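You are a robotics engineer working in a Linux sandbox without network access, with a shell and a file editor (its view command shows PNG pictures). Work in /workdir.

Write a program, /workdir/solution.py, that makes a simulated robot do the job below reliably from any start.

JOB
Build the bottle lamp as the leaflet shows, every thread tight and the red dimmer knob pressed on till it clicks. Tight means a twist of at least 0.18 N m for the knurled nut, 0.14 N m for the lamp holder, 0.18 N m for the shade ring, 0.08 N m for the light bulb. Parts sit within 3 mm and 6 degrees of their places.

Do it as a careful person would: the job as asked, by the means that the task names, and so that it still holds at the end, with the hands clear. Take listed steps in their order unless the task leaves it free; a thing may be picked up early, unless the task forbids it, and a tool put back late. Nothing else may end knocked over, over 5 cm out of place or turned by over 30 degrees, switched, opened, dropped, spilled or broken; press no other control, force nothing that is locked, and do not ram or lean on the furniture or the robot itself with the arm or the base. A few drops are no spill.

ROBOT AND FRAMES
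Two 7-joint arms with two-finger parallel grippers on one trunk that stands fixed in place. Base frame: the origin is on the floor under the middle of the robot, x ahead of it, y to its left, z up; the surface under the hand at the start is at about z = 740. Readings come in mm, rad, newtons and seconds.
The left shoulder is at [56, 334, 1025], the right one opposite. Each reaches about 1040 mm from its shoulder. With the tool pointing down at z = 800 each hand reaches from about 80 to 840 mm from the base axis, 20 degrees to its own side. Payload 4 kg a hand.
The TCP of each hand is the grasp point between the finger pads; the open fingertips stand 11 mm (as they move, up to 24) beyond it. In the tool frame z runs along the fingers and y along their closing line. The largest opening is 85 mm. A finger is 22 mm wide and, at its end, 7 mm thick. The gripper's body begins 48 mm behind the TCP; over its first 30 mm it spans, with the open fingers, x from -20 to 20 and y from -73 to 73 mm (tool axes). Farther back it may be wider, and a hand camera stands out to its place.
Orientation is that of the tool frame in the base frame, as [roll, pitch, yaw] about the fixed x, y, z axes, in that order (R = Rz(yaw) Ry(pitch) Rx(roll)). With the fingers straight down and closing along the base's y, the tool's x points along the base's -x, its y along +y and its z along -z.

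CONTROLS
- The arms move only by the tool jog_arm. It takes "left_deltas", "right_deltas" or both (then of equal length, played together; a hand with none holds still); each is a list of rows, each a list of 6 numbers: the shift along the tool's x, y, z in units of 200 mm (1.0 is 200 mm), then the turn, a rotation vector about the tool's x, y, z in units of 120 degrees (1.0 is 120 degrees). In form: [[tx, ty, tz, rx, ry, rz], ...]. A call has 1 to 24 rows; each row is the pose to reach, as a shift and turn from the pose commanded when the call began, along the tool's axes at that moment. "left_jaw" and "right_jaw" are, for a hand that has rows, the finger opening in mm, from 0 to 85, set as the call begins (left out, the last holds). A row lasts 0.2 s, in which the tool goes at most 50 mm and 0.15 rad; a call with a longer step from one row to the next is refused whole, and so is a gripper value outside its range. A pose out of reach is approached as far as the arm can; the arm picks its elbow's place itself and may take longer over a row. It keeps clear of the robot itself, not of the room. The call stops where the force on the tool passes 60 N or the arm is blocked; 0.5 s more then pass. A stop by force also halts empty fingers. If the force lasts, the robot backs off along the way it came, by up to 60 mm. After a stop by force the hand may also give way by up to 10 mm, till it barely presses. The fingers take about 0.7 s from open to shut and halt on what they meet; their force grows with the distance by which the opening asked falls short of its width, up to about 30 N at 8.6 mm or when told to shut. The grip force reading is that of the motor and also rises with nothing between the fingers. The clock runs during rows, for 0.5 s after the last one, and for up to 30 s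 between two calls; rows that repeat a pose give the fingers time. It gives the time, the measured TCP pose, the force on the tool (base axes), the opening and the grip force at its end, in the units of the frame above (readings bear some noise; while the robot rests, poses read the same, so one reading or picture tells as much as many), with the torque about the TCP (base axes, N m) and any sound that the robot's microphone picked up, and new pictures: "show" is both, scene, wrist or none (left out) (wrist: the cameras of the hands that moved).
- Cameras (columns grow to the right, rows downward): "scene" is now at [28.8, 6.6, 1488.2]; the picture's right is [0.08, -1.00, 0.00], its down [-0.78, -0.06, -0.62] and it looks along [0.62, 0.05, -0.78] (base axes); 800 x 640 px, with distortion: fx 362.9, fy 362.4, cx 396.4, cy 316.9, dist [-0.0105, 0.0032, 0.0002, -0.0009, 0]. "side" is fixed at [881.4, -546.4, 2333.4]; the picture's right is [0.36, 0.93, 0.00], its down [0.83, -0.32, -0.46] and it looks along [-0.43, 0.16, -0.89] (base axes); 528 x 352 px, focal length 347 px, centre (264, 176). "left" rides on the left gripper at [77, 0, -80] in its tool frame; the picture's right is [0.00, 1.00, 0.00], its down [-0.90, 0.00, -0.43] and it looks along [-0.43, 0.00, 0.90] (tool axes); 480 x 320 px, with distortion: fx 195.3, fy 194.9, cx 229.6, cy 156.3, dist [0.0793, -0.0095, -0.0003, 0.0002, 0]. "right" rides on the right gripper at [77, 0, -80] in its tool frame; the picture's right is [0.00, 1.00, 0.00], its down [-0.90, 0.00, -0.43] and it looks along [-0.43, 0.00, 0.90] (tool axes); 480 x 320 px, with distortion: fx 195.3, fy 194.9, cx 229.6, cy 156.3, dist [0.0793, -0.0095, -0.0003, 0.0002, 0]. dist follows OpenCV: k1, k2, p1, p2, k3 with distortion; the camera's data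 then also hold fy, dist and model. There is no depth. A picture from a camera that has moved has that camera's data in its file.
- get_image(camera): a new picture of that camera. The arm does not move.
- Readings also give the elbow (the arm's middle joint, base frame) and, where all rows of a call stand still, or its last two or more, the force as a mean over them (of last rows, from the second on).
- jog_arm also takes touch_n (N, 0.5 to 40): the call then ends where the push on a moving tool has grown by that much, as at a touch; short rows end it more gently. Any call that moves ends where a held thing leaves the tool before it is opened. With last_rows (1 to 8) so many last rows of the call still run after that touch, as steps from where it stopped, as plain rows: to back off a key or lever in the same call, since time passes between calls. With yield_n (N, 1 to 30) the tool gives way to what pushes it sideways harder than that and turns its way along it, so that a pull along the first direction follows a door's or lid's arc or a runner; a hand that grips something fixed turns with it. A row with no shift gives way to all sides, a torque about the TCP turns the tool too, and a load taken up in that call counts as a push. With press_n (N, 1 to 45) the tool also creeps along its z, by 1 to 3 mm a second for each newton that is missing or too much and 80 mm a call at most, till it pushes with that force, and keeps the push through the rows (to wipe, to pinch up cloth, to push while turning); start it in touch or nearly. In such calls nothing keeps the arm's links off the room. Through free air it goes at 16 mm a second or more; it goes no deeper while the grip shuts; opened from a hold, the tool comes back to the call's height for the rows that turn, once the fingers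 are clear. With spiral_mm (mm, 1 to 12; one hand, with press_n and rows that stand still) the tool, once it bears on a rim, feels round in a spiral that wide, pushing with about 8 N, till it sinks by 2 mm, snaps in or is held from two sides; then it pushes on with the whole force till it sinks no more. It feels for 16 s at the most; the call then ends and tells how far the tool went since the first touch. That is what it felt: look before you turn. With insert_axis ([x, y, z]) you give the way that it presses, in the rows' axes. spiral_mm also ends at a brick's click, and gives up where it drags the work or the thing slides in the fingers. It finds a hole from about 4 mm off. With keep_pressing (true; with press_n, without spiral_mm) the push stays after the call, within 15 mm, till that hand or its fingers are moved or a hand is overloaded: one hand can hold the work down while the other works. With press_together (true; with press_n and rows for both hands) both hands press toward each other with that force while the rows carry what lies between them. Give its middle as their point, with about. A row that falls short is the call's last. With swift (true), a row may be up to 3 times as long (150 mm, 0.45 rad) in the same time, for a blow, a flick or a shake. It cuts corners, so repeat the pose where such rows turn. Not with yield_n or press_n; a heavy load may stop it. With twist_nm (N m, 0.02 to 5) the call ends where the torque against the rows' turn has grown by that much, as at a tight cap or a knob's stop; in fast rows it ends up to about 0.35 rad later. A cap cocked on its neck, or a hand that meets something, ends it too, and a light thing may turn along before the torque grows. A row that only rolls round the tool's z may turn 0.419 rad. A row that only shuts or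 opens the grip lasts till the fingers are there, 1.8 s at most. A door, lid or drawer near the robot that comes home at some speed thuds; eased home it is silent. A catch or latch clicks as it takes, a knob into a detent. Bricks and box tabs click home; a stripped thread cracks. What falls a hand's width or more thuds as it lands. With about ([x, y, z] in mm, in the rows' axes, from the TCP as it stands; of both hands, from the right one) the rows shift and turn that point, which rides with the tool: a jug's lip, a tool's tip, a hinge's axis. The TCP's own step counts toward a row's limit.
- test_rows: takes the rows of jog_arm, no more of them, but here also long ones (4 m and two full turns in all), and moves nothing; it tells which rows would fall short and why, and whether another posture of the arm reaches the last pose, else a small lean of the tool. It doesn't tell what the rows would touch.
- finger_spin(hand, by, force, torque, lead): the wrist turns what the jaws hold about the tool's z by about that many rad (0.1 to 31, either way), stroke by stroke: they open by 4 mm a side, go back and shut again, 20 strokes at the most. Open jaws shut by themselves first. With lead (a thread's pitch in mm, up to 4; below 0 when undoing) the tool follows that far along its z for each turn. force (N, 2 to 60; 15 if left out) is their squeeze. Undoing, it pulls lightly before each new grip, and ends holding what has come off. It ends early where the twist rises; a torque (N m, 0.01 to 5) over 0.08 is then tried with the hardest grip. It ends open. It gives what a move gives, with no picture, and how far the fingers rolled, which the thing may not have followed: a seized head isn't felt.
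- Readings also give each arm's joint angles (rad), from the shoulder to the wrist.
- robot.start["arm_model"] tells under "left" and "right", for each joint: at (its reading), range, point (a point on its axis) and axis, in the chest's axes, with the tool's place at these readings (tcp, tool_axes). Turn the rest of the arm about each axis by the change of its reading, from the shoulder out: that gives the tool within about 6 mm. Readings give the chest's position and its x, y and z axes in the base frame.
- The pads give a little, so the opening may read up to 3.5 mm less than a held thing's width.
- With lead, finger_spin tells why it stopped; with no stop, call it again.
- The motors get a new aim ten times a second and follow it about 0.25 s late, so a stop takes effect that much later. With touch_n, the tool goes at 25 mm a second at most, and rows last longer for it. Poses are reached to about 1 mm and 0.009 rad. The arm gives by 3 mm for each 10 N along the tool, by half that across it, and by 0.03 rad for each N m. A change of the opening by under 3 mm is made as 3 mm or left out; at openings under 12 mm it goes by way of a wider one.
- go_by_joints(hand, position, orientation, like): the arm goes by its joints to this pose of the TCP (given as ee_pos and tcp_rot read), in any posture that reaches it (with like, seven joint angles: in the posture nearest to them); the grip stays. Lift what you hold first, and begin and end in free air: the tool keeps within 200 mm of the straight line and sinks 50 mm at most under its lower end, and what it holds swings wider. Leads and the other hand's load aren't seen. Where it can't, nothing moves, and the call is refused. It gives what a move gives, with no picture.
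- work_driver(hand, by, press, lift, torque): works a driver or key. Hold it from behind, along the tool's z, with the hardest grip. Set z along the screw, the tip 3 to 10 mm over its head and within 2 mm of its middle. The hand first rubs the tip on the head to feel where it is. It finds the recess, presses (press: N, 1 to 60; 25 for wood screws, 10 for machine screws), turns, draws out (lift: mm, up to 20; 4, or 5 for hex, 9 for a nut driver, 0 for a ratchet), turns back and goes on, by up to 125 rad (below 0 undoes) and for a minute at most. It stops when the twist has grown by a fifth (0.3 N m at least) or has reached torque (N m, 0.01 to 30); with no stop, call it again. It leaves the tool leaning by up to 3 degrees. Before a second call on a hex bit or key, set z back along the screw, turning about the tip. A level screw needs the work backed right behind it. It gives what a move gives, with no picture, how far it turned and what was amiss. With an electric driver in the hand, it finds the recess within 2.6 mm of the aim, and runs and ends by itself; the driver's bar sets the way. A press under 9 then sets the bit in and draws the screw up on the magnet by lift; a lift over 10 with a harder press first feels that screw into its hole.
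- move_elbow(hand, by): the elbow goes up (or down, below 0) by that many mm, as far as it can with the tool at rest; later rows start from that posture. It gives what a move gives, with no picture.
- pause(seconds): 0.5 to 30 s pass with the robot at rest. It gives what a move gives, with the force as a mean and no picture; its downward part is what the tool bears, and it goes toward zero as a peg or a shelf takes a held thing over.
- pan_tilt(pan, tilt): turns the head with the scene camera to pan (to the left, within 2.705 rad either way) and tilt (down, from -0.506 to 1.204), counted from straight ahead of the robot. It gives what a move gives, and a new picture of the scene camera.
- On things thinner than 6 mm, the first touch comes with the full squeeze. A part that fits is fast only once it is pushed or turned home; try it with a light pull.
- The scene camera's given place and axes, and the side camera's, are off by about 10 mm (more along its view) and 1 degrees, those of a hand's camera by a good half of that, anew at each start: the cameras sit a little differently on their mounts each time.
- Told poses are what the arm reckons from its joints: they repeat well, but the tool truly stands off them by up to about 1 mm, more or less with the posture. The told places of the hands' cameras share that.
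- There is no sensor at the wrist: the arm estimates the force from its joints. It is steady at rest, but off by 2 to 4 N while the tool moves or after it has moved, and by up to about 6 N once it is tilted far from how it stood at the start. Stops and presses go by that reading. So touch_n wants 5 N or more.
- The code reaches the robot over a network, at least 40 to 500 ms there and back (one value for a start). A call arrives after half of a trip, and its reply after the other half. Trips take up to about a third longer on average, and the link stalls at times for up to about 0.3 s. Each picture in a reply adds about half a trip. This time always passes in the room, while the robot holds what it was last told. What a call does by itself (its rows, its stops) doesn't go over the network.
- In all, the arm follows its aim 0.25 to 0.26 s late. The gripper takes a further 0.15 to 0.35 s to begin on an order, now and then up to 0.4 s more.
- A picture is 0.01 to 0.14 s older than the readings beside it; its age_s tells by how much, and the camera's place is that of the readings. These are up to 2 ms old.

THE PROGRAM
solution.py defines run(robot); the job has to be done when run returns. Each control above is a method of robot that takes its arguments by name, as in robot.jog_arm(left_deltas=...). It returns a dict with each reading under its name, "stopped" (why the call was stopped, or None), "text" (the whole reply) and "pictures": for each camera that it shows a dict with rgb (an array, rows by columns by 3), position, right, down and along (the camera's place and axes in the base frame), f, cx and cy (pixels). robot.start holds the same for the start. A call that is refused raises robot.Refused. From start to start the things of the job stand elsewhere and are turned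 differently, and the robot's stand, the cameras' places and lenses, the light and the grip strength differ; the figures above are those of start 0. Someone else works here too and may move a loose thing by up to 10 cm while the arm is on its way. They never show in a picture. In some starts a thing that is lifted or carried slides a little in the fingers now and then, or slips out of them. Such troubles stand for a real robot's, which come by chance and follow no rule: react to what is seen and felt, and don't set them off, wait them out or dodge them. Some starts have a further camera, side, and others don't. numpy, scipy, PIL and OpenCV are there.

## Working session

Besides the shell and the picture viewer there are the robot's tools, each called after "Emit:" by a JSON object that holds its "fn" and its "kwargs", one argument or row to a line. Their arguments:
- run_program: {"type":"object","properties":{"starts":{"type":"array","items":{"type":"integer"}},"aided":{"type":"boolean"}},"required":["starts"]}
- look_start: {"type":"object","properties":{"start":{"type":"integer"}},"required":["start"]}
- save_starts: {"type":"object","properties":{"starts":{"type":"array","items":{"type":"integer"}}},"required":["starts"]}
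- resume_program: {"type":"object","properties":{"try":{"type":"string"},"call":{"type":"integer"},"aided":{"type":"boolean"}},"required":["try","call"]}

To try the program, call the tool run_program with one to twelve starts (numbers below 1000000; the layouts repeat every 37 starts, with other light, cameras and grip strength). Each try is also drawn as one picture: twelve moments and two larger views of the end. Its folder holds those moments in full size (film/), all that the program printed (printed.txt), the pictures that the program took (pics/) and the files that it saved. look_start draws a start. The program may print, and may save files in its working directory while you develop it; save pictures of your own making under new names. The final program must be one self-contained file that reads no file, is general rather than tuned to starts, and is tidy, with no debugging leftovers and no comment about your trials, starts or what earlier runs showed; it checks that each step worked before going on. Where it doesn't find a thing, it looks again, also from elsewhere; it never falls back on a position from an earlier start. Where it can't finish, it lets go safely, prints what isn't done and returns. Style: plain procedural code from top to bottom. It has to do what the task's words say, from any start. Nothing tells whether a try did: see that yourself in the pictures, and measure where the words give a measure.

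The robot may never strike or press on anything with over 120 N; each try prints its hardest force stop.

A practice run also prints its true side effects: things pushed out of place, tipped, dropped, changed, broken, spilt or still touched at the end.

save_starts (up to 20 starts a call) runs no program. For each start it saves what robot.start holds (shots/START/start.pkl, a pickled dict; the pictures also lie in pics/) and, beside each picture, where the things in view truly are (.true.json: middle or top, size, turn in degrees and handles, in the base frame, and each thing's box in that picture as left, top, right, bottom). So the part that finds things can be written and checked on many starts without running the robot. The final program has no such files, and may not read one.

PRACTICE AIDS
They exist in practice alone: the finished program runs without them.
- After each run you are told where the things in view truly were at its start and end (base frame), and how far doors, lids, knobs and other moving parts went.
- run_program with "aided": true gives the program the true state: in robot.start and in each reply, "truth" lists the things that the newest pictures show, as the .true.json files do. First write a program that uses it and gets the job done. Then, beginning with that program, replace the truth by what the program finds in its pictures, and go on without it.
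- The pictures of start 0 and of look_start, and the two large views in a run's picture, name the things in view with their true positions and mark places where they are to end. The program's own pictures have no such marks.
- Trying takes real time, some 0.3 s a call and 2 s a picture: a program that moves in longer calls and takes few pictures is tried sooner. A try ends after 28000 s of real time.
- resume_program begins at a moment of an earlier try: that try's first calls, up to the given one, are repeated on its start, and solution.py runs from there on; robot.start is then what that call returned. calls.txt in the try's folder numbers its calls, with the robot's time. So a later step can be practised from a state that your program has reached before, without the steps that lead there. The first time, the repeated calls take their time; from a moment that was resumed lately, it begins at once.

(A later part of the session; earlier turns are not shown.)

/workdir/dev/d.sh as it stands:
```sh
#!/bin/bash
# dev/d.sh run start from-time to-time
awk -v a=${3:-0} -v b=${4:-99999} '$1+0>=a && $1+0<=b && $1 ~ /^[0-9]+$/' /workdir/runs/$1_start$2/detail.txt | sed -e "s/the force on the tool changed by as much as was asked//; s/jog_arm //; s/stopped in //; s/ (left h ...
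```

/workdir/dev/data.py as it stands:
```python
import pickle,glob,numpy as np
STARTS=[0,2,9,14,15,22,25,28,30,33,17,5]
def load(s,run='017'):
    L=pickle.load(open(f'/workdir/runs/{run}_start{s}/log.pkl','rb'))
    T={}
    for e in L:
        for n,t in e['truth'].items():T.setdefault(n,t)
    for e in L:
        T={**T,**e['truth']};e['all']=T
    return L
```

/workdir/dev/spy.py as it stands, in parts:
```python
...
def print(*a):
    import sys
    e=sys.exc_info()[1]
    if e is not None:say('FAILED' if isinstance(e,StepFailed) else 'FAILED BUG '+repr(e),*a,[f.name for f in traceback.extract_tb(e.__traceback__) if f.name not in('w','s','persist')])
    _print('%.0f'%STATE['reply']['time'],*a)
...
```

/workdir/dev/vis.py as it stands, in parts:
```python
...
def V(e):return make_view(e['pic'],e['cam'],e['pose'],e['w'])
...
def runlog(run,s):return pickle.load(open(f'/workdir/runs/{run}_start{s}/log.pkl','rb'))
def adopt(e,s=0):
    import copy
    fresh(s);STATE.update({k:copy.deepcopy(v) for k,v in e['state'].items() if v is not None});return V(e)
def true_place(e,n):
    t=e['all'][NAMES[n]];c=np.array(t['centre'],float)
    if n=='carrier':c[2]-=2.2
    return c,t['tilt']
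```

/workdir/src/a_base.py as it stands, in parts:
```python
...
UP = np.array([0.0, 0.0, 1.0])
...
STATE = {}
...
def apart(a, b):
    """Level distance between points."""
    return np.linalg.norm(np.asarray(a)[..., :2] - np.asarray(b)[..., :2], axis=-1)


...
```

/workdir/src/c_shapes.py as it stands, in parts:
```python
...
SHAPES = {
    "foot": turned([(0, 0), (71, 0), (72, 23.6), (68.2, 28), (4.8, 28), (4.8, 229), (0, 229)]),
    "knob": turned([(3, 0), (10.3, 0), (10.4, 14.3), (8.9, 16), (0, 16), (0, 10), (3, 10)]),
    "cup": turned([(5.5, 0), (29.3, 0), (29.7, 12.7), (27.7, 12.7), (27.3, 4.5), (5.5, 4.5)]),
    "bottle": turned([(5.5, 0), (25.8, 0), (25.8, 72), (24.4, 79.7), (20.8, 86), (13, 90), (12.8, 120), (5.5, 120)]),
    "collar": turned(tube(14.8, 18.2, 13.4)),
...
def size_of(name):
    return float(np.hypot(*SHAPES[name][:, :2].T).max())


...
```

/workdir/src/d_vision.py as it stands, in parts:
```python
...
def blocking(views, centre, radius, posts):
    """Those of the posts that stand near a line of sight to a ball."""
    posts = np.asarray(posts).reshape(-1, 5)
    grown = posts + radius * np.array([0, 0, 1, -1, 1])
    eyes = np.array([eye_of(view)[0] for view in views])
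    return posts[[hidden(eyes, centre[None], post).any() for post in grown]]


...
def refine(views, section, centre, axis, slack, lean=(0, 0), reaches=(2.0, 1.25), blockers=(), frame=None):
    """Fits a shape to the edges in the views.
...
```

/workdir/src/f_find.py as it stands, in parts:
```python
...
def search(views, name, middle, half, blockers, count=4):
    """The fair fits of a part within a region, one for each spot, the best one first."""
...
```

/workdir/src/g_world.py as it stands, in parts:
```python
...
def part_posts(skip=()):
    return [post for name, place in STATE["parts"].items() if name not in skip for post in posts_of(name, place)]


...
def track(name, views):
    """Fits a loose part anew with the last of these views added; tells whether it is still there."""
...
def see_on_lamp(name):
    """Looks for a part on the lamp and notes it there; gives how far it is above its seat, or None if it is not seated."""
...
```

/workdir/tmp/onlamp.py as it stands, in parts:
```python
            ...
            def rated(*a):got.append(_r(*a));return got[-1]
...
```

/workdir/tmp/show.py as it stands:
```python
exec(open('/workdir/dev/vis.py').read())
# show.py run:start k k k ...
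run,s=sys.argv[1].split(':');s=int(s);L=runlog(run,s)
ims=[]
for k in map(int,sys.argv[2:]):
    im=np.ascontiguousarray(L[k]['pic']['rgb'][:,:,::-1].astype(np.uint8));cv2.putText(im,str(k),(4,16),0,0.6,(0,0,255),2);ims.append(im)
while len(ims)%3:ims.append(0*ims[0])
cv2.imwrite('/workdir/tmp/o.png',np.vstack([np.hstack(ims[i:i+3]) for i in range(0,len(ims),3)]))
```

View /workdir/tmp/o.png

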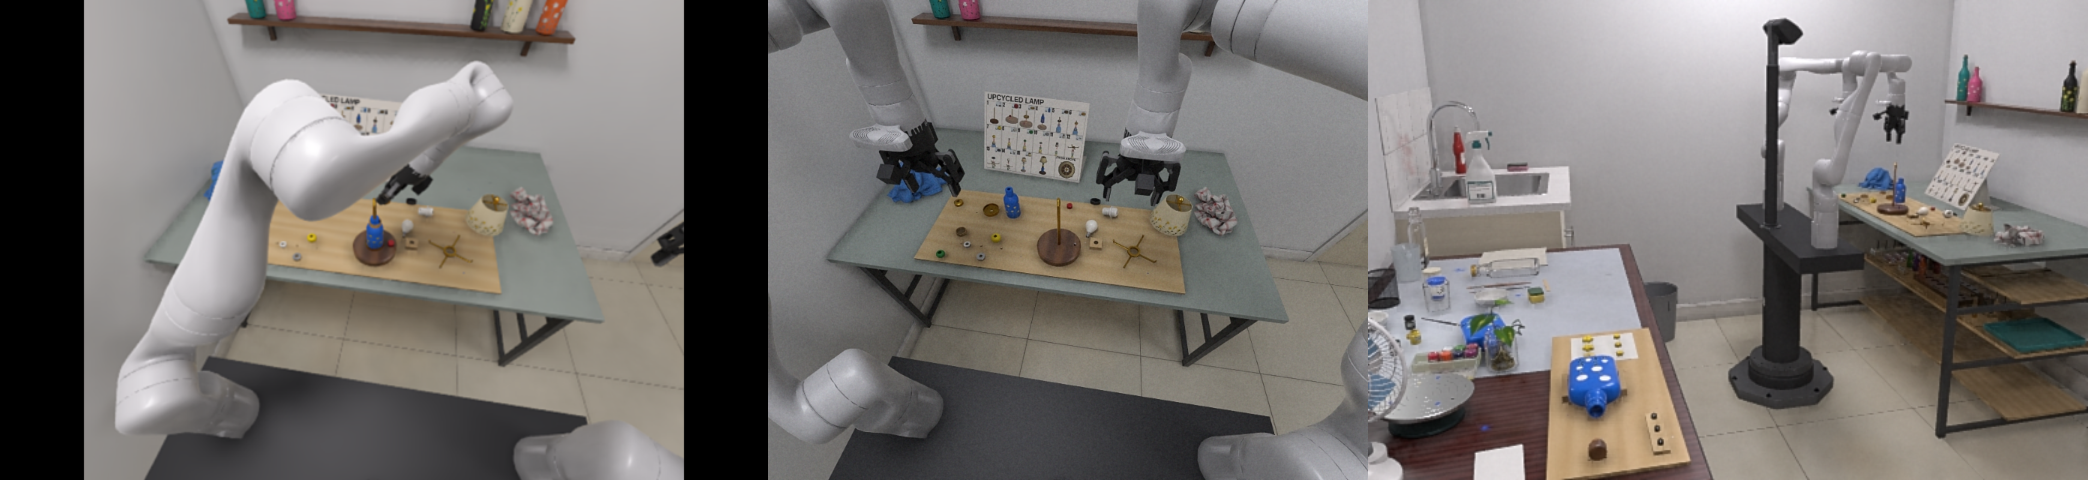

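```bash
cd /workdir && dev/d.sh 021 6 1035 1110 | head -24; echo ...; dev/d.sh 021 6 1395 1570 | head -40; echo; dev/d.sh 021 15 1000 1065 | head -20
```

```text
 1037 look #69 r [ 538. 87. 1087.] [-180. -10. -0.] 
 1037 see_lamp err [-0.4 -0.2 0.5] tilt 0(0) 
 1037 see_on_lamp rise -0.8 carrier err [-0.4 -1.2 -0.4] tilt 0(0) true [992.0, 1005.0] 
 1037 STEP ring
 1045 look #70 r [ 723. -188. 921.] [60. 60. -0.] 
 1045 inspect ring score 0.44 err [-0.8 -9.3 8. ] tilt 90(19) !! 
 1045 plan_grasp plan_placing right merit -16.4 phi -70 tool [22. 20. 10.] jaw 56 
 1050 look #71 r [800. -70. 816.] [22. 20. 10.] 
 1050 track True ring score 0.30 err [-1. -9.1 8. ] tilt 90(19) !! 
 1056 grip True w 38.4 
 1063 look #72 r [ 539. 48. 1051.] [-108. -70. 0.] 
 1063 FAILED ring: it cannot be made out in the fingers ['fit_part', 'put_on', 'line_up', 'see_hold', 'see_hold']
 1074 set_down right 
 1081 look #73 r [469. -67. 857.] [140. -10. 0.] 
 1081 inspect ring score 0.59 err [-0.8 0.2 -0.2] tilt 0(0) 
 1081 plan_grasp plan_placing right merit -5.0 phi 20 tool [-30. 20. 0.] jaw 56 
 1089 look #74 r [487. -86. 804.] [-30. 20. 0.] 
 1089 track True ring score 0.60 err [-0.2 -0.1 -0.2] tilt 0(0) 
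 1094 grip True w 38.8 
 1099 look #75 r [ 511. 87. 1062.] [-15. 20. 0.] 
 1099 see_hold ring moved [ 0.1 -0.1 0.1] 0.0 deg err [ 0.1 -0.5 -0.1] tilt 0(0) | prior err [-0.1 -0.5 0. ] tilt 0(0)
 1099 see_lamp err [-0.5 -0.3 0.5] tilt 0(0) 
 1102 touch row 7 [557.4, 87.2, 1032.3] F [-4.5, 1.6, 2.8] w 38.8
 1104 lower_part True underside 1006.9 
...
 1407 screw_down True 
 1414 look #84 l [ 540. 193. 1071.] [-80. 80. -0.] 
 1414 see_lamp err [ 0. -0.4 0.5] tilt 0(0) 
 1414 see_on_lamp rise -0.4 bulb err [ 0. -0.4 0.5] tilt 0(0) true [1003.0, 1072.0] 
 1414 STEP shade
 1417 look #85 l [ 747. -132. 948.] [-80. 60. 0.] 
 1417 inspect shade score 0.54 err [ 1.2 -3.7 0. ] tilt 0(0) !! 
 1417 plan_grasp plan_placing right merit -0.9 phi 30 tool [-12. 30. 0.] jaw 34 
 1427 look #86 r [ 770. -266. 903.] [-12. 30. -0.] 
 1427 track False shade score 0.54 err [ 1.2 -3.7 0. ] tilt 0(0) !! 
 1427 FAILED shade: it is no longer where it was ['fit_part', 'put_on', 'fetch', 'pick']
 1434 look #87 r [ 708. -323. 981.] [-140. -10. -0.] 
 1434 inspect shade score 0.46 err [-0.4 -0.3 0. ] tilt 0(0) 
 1434 plan_grasp plan_placing right merit 3.2 phi 30 tool [-32. 30. 0.] jaw 34 
 1441 look #88 r [ 767. -264. 901.] [-32. 30. 0.] 
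 1441 track True shade score 0.35 err [0.1 0. 0. ] tilt 0(0) 
 1447 grip True w 18.1 
 1453 look #89 r [ 444. 148. 1206.] [35. 29. 1.] 
 1453 see_hold shade moved [ 0.2 -0.1 0.2] 0.0 deg err [-0.1 0.3 -1.8] tilt 1(0) | prior err [-0.3 0. -1.7] tilt 1(0)
 1453 see_lamp err [-1.8 1.7 0.5] tilt 0(0) !! 
 1461 lower_part True underside 995.0 
 1466 look #90 r [ 549. 40. 1240.] [80. 30. 0.] 
 1466 see_lamp err [-0.1 1.3 0.5] tilt 0(0) 
 1466 see_on_lamp rise None shade score 0.24 err [0.5 0.9 0. ] tilt 0(0) true [995.0, 1111.0] 
 1469 look #91 r [ 509. 88. 1242.] [ 0. 30. 0.] 
 1469 see_lamp err [0.2 0.6 0.5] tilt 0(0) 
 1469 see_on_lamp rise None shade none true [995.0, 1111.0] 
 1469 FAILED shade: it does not sit right on the lamp ['fit_part']
 1478 look #92 l [ 551. 138. 1238.] [-80. 30. 0.] 
 1478 see_lamp err [ 0.3 -0.2 0.5] tilt 0(0) 
 1478 see_on_lamp rise None shade score 0.21 err [0.6 0. 0. ] tilt 0(0) true [995.0, 1111.0] 
 1481 look #93 l [ 533. 223. 1191.] [-80. 60. -0.] 
 1481 inspect shade score 0.46 err [0.2 0.2 0.1] tilt 0(0) 
 1481 plan_grasp plan_placing left merit 6.1 phi 30 tool [-46. 30. 0.] jaw 34 
 1484 look #94 l [ 555. 92. 1148.] [-46. 30. 0.] 
 1484 track True shade score 0.31 err [0.5 0.6 0.3] tilt 0(0) 
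 1489 grip True w 17.7 
 1493 look #95 l [ 445. 155. 1205.] [-47. 31. -0.] 
 1493 see_hold shade moved [ 0. -0.4 0. ] 0.0 deg err [ 0. -0.1 0.5] tilt 0(0) | prior err [-0.2 -0.3 0.5] tilt 0(0)
 1493 see_lamp err [-0.4 0.4 0.5] tilt 0(0) 

 1003 look #65 l [ 585. 225. 1028.] [-80. 80. 0.] 
 1003 see_lamp err [0.6 0.6 0.5] tilt 0(0) 
 1003 see_on_lamp rise 0.3 ring err [0.6 0.6 0.1] tilt 0(0) true [1001.0, 1013.0] 
 1003 STEP bulb
 1006 look #66 l [783. 23. 834.] [-80. 60. 0.] 
 1006 inspect bulb score 0.86 err [1.1 1.6 1.5] tilt 105(98) !! 
 1006 plan_grasp plan_placing None 
 1006 plan_grasp plan_setting right merit -28.5 phi 130 tool [-1. 25. 0.] jaw 58 
 1017 look #67 r [806. -61. 820.] [-1. 25. 0.] 
 1017 track True bulb score 0.79 err [1.1 0.3 0.2] tilt 99(98) 
 1017 plan_grasp plan_setting right merit -27.3 phi 120 tool [ 3. 21. 0.] jaw 58 
 1019 look #68 r [805. -65. 816.] [ 3. 21. -0.] 
 1019 track True bulb score 0.79 err [1. 0.5 0.3] tilt 100(98) 
 1026 grip True w 41.0 
 1033 touch row 10 [492.3, 15.7, 779.9] F [-0.3, -0.4, 1.5] w 41.0
 1038 set_down right 
 1045 look #69 r [464. 39. 873.] [140. -10. -0.] 
 1045 inspect bulb score 0.81 err [-0.6 0.9 0.8] tilt 71(72) 
 1045 plan_grasp plan_placing right merit -0.5 phi -40 tool [141. 31. 0.] jaw 58 
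 1050 look #70 r [502. 7. 828.] [141. 31. -0.] 
```

```bash
cd /workdir && export OMP_NUM_THREADS=1 OPENBLAS_NUM_THREADS=1 && dev/d.sh 021 6 1494 1600 | head -16; python3 tmp/show.py 021:6 70 71 72 85 86 90 91 92 97; python3 - <<'E'
import pickle
L=pickle.load(open('/workdir/runs/021_start6/log.pkl','rb'))
for k in (90,91,92,96,97,98):
    if k<len(L):print(k,[(n,L[k]['all'][n]['centre'],L[k]['all'][n]['tilt'],L[k]['all'][n].get('yaw')) for n in('lamp foot','shade carrier','lamp shade')])
E
```

```text
 1498 touch row 19 [555.7, 90.6, 1114.0] F [-2.4, 0.9, -1.0] w 17.7
 1502 lower_part True underside 995.6 
 1508 look #96 l [ 510. 87. 1240.] [-0. 30. 0.] 
 1508 see_lamp err [ 1.5 -0.3 0.5] tilt 0(0) 
 1508 see_on_lamp rise None shade score 0.16 err [-0.4 -0.3 0. ] tilt 0(0) true [995.0, 1111.0] 
 1511 NOTE go_by_joints left None
 1518 look #97 r [ 577. -9. 1222.] [100. 45. -0.] 
 1518 FAILED shade: the lamp is not where it was ['fit_part', 'see_on_lamp', 'see_lamp']
 1537 look #98 r [ 539. -31. 1004.] [-100. -10. -0.] 
 1537 inspect foot score 0.42 err [0.3 1.2 0.5] tilt 0(0) 
 1547 look #99 l [583. 214. 902.] [-100. 60. -0.] 
 1547 find_shaft True 52.5 at -166 -166.0 
 1552 look #100 l [ 508. 90. 1240.] [ 0. 30. -0.] 
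 1552 see_lamp err [1.2 1.1 0.5] tilt 0(0) 
 1552 see_on_lamp rise 0.0 shade err [1.2 0.1 0. ] tilt 0(0) true [995.0, 1111.0] 
 1552 STEP hands
90 [('lamp foot', [559.0, 87.0, 863.0], 0, -76.0), ('shade carrier', [558.0, 87.0, 999.0], 0, -170.0), ('lamp shade', [557.0, 89.0, 1053.0], 0, -74.0)]
91 [('lamp foot', [559.0, 87.0, 863.0], 0, -76.0), ('shade carrier', [558.0, 87.0, 999.0], 0, -170.0), ('lamp shade', [557.0, 89.0, 1053.0], 0, -74.0)]
92 [('lamp foot', [559.0, 87.0, 863.0], 0, -76.0), ('shade carrier', [558.0, 87.0, 999.0], 0, -170.0), ('lamp shade', [557.0, 89.0, 1053.0], 0, -74.0)]
96 [('lamp foot', [559.0, 87.0, 863.0], 0, -76.0), ('shade carrier', [558.0, 87.0, 999.0], 0, -170.0), ('lamp shade', [559.0, 88.0, 1053.0], 0, -75.0)]
97 [('lamp foot', [559.0, 87.0, 863.0], 0, -76.0), ('shade carrier', [558.0, 87.0, 999.0], 0, -170.0), ('lamp shade', [559.0, 88.0, 1053.0], 0, -75.0)]
98 [('lamp foot', [559.0, 87.0, 863.0], 0, -76.0), ('shade carrier', [558.0, 87.0, 999.0], 0, -170.0), ('lamp shade', [559.0, 88.0, 1053.0], 0, -75.0)]
```

View /workdir/tmp/o.png

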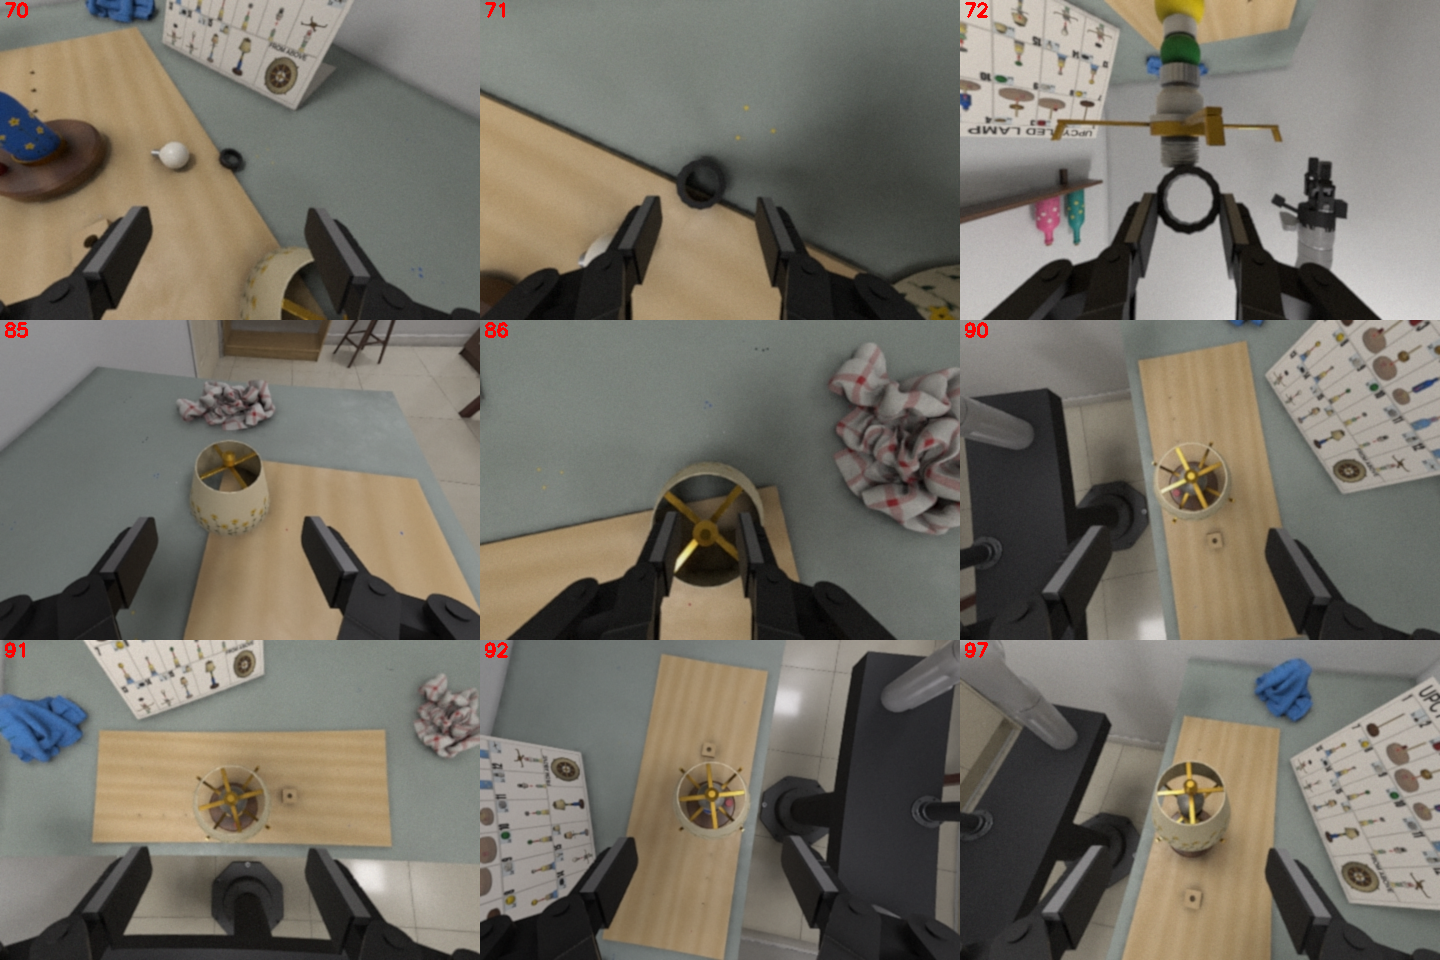

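```bash
cd /workdir && export OMP_NUM_THREADS=1 OPENBLAS_NUM_THREADS=1 && cat > tmp/shade.py <<'E'
exec(open('/workdir/dev/vis.py').read())
_sl=see_lamp
res={}
for d in [d for r in ('019','020','021') for d in sorted(glob.glob('/workdir/runs/%s*'%r))]:
    run,s=os.path.basename(d).split('_start');s=int(s);L=runlog(run,s)
    for k,e in enumerate(L):
        n=e['step']
        if n!='shade':continue
        if e['ctx'][-1:]==['pick']:
            v=adopt(e,s);ok=track(n,[V(L[k-1]),v]);p=STATE['parts'][n];r=rated([v],n,p['centre'],p['axis'],blocking([v],p['centre'],2*size_of(n),part_posts([n])));res.setdefault('track',[]).append((round(r['score'],2),round(r['edges'],2),round(float(apart(p['centre'],true_place(e,n)[0])))))
        if e['ctx'][-2:]!=['see_on_lamp','look_at']:continue
        true=(true_place(e,n)[0]-true_place(e,'foot')[0])[:2];line_='%s:%d#%d true %s'%(run,s,k,true)
        for skip in ([],['foot','cup','bottle','collar','cap','yellow bead','spacer','green bead','nut']):
            v=adopt(e,s);look_at=lambda *a,**k:v
            def see_lamp(v,b,sk):return _sl(v,b,sk+skip)
            try:see_on_lamp(n)
            except StepFailed as x:line_+=' | '+str(x);continue
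            f=STATE['parts']['foot']['centre'];got=refine([v],SHAPES[n],np.r_[true_place(e,n)[0][:2],1053],UP,(3,3,0))[0]
            off=(got-f)[:2];line_+=' | %s'%(off-true).round(1);res.setdefault(len(skip),[]).append(off-true)
        print(line_)
print(sorted(res.pop('track'))[:14])
for k,v in res.items():print(k,len(v),np.sqrt((np.array(v)**2).sum(1).mean()))
E
python3 tmp/shade.py
```

```text
Traceback (most recent call last):
  File "/workdir/tmp/shade.py", line 5, in <module>
    run,s=os.path.basename(d).split('_start');s=int(s);L=runlog(run,s)
                                                         ~~~~~~^^^^^^^
  File "<string>", line 47, in runlog
FileNotFoundError: [Errno 2] No such file or directory: '/workdir/runs/019_start1/log.pkl'
```

```bash
cd /workdir && export OMP_NUM_THREADS=1 OPENBLAS_NUM_THREADS=1 && sed -i "s/('019','020','021')/('020','021')/" tmp/shade.py && python3 tmp/shade.py; df -h /workdir | tail -1
```

```text
020:1#83 true [0. 0.] | [0.2 0.7] | [0.4 1.2]
020:1#84 true [0. 0.] | [ 0.3 -0.3] | [0.1 0.1]
020:10#78 true [-1.  0.] | [-0.7  0.2] | [-0.3  0.7]
020:22#82 true [ 0. -1.] | [-0.3 -0.1] | [-0.2  0.3]
020:3#86 true [-1.  1.] | [-0.5 -1.1] | [-0.4 -0.8]
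020:4#87 true [0. 0.] | [-0.4 -0.5] | [-0.4 -0.2]
020:7#75 true [0. 0.] | [ 0.4 -0.6] | [ 0.1 -0.1]
020:8#78 true [3. 0.] | [-0.8 -0.1] | [-0.5 -0. ]
021:12#75 true [0. 0.] | [-0.6 -0.3] | [-0.5  0.2]
021:14#87 true [1. 0.] | [-0.6 -1.2] | [-0.6 -0.2]
021:15#78 true [1. 1.] | [-0.6 -0.3] | [-0.4  0.1]
021:19#80 true [1. 0.] | [-0.9 -0.6] | [-1.1  0.3]
021:20#81 true [1. 1.] | [-1.3 -1.1] | [-0.8 -0.2]
021:25#75 true [2. 0.] | [-1.5 -0.7] | [-1.6 -0.4]
021:26#75 true [ 0. -1.] | [-0.6 -0.8] | [-0.5 -0. ]
021:28#85 true [1. 0.] | [-1.  -0.1] | [-0.9  0.4]
021:30#80 true [0. 0.] | [0.9 0.1] | [ 0.6 -0. ]
021:33#78 true [0. 0.] | [-0.  -0.9] | [-0.  -0.1]
021:6#90 true [-2.  2.] | [ 0.6 -0.3] | [ 0.3 -0.1]
021:6#91 true [-2.  2.] | [ 0.1 -0.4] | [-0.4  0.2]
021:6#92 true [-2.  2.] | [0.3 0.2] | [0.2 0.2]
021:6#96 true [0. 1.] | [-1.9  0. ] | the lamp has been moved
021:6#97 true [0. 1.] | the lamp is not where it was | [ 1.1 -5. ]
021:6#100 true [0. 1.] | [-1.  -0.8] | [-0.9 -0.8]
[(np.float64(0.09), np.float64(0.28), 4), (np.float64(0.1), np.float64(0.4), 2), (np.float64(0.1), np.float64(0.61), 1), (np.float64(0.15), np.float64(0.71), 0), (np.float64(0.16), np.float64(0.6), 1), (np.float64(0.16), np.float64(0.66), 1), (np.float64(0.17), np.float64(0.55), 1), (np.float64(0.17), np.float64(0.65), 0), (np.float64(0.18), np.float64(0.66), 1), (np.float64(0.18), np.float64(0.68), 0), (np.float64(0.18), np.float64(0.72), 0), (np.float64(0.19), np.float64(0.68), 0), (np.float64(0.2), np.float64(0.57), 1), (np.float64(0.2), np.float64(0.65), 0)]
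0 23 1.0103401322406016
9 23 1.2944930519993263
/dev/vda        252G  4.1G   78G   5% /
```

```bash
cd /workdir && cat > tmp/shade2.py <<'E'
import glob,re,pickle,numpy as np
np.set_printoptions(precision=1,suppress=True)
R=[]
for d in sorted(glob.glob('/workdir/runs/02[01]*')):
    errs=[];step=None;got=None;spin=None;hold=None
    for l in open(d+'/detail.txt'):
        m=re.search(r'STEP (.*)',l)
        if m:step=m.group(1)
        m=re.search(r'see_lamp err \[([^\]]*)\]',l)
        if m:errs.append(np.array(m.group(1).split(),float)[:2])
        m=re.search(r"finger_spin .*\] \[([^\]]*)\] F",l)
        if m:spin=np.array(m.group(1).split(','),float)[:2]
        m=re.search(r'see_hold shade .*? deg err \[([^\]]*)\]',l)
        if m:hold=np.array(m.group(1).split(),float)[:2]
        if step=='shade' and 'lower_part' in l:got=list(errs);break
    if not got:continue
    L=pickle.load(open(d+'/log.pkl','rb'))
    e=[e for e in L if e['step']=='shade' and e['ctx'][-2:]==['see_on_lamp','look_at']]
    if not e:continue
    A=e[0]['all'];f=np.array(A['lamp foot']['centre'][:2]);off=np.array(A['lamp shade']['centre'][:2])-f
    print(d[-11:],'off',off,'last',got[-1],'mean6',np.mean(got[-6:],0),'spin',spin-f,'hold',hold,'prev',*[g for g in got[-5:-1]])
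    R.append((off,got[-1],np.mean(got[-6:],0),spin-f,hold))
off,last,mean,spin,hold=map(np.array,zip(*R))
rms=lambda x:np.sqrt((x**2).sum(1).mean()).round(2)
print('now',rms(off),'with mean',rms(off-last+mean),'half',rms(off-last/2+mean/2),'spin',rms(off-last+spin),'perfect',rms(off-last),'perfect+hold',rms(off-last+hold),'last',rms(last),'mean',rms(mean))
E
python3 tmp/shade2.py
```

```text
/020_start1 off [0. 0.] last [ 0.3 -1. ] mean6 [ 0.2 -0.2] spin [ 0.  -0.5] hold [ 0.6 -0.4] prev [ 0.5 -0.5] [0.1 0.9] [ 1.1 -1.2] [-0.5  1.4]
020_start10 off [-1.  0.] last [ 0.9 -0.8] mean6 [ 0.2 -0.2] spin [-0.3 -0.5] hold [ 0.3 -0.4] prev [-0.4  0. ] [-0.3  0.6] [ 0.3 -1. ] [-0.3  0.1]
020_start22 off [ 0. -1.] last [ 0.7 -0.4] mean6 [0.7 0.1] spin [0.4 0.1] hold [ 0.2 -0.4] prev [1.3 0.3] [ 0.7 -0.1] [0.3 0.8] [ 0.6 -0.1]
/020_start3 off [-1.  1.] last [-0.3  0.9] mean6 [0.2 0.4] spin [0.5 0.3] hold [ 0.3 -0.2] prev [-0.7  1.1] [0.1 0.9] [0.3 0.3] [ 1.6 -0.8]
/020_start4 off [0. 0.] last [ 1.2 -0. ] mean6 [ 0.2 -0.6] spin [-0.4 -0.5] hold [0.7 0.3] prev [ 0.2 -1.2] [ 0.1 -1.1] [ 0.2 -0.3] [0.  0.8]
/020_start7 off [0. 0.] last [-0.5 -0.5] mean6 [-0.2 -0.1] spin [-0.7 -0.2] hold [ 0.3 -1.2] prev [-0.2 -0.3] [-0.2  0.5] [-1.1  0.6] [ 0.6 -1.3]
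/020_start8 off [3. 0.] last [1.5 0.1] mean6 [1.3 0.3] spin [ 0.8 -0.1] hold [-0.9 -0.1] prev [0.8 0.8] [1.8 0.9] [ 0.5 -1. ] [1.9 0.2]
021_start12 off [0. 0.] last [-0.  -0.5] mean6 [-0.4  0. ] spin [-0.4 -0.8] hold [-0.2 -0.3] prev [-0.7 -0.2] [-0.5  1. ] [-0.6  1. ] [-0.  -1.2]
021_start14 off [1. 0.] last [0.6 0.7] mean6 [ 0.5 -0.4] spin [0.4 1. ] hold [0.7 0.1] prev [ 0.9 -0.1] [0.5 0.4] [1.  0.3] [-0.1 -3. ]
021_start15 off [1. 1.] last [1.1 0.7] mean6 [0.5 0.5] spin [0.1 0.2] hold [ 0.9 -1. ] prev [-0.3  0.3] [0.3 1. ] [0.3 0.2] [ 0.7 -0.1]
021_start19 off [1. 0.] last [ 0.4 -0.3] mean6 [1.1 0.6] spin [0.9 0.5] hold [-1.1  0.2] prev [2.6 3.3] [1.4 0.3] [0.  0.4] [1.4 0.7]
021_start20 off [1. 1.] last [1.1 0.2] mean6 [0.4 0.2] spin [1.2 1. ] hold [ 0.2 -0.3] prev [0.1 0.6] [ 0.4 -0.3] [-0.3  1. ] [0.4 0.1]
021_start25 off [2. 0.] last [ 1.5 -0.2] mean6 [1. 0.] spin [0.6 0.3] hold [ 0.  -0.4] prev [0.3 0.1] [ 1.8 -1.2] [1.3 0.7] [-0.2 -0.3]
021_start26 off [ 0. -1.] last [-0.3  0.8] mean6 [0.1 0.7] spin [0.6 0.5] hold [-0.9  0.2] prev [-0.7  0.7] [0.1 2.6] [0.  0.4] [ 1.1 -0.4]
021_start28 off [1. 0.] last [ 0.2 -0.1] mean6 [-0.2  0.3] spin [-0.2 -0.2] hold [-0.7 -0.2] prev [-0.3  0.3] [-1.   1.3] [-0.5 -0.9] [0.9 0.3]
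021_start30 off [0. 0.] last [-0.8 -0.6] mean6 [-0.9 -0.4] spin [-0.9 -0.4] hold [-0. -1.] prev [-0.3 -0.4] [-1.9 -0.5] [-1.  -0.8] [-0.2 -0.9]
021_start33 off [0. 0.] last [0.2 1.1] mean6 [0.3 0.1] spin [0.  0.4] hold [0.1 0.5] prev [-0.4  0.8] [ 1.  -2.1] [ 0.3 -0.1] [ 0.4 -0.9]
/021_start6 off [-2.  2.] last [-1.8  1.7] mean6 [-0.6  0.7] spin [-0.2  0.1] hold [-0.1  0.3] prev [-0.6  1.1] [-0.2  1.5] [-0.7  0.5] [ 0.  -0.4]
now 1.35 with mean 1.27 half 1.25 spin 1.24 perfect 1.04 perfect+hold 0.91 last 1.16 mean 0.73
```

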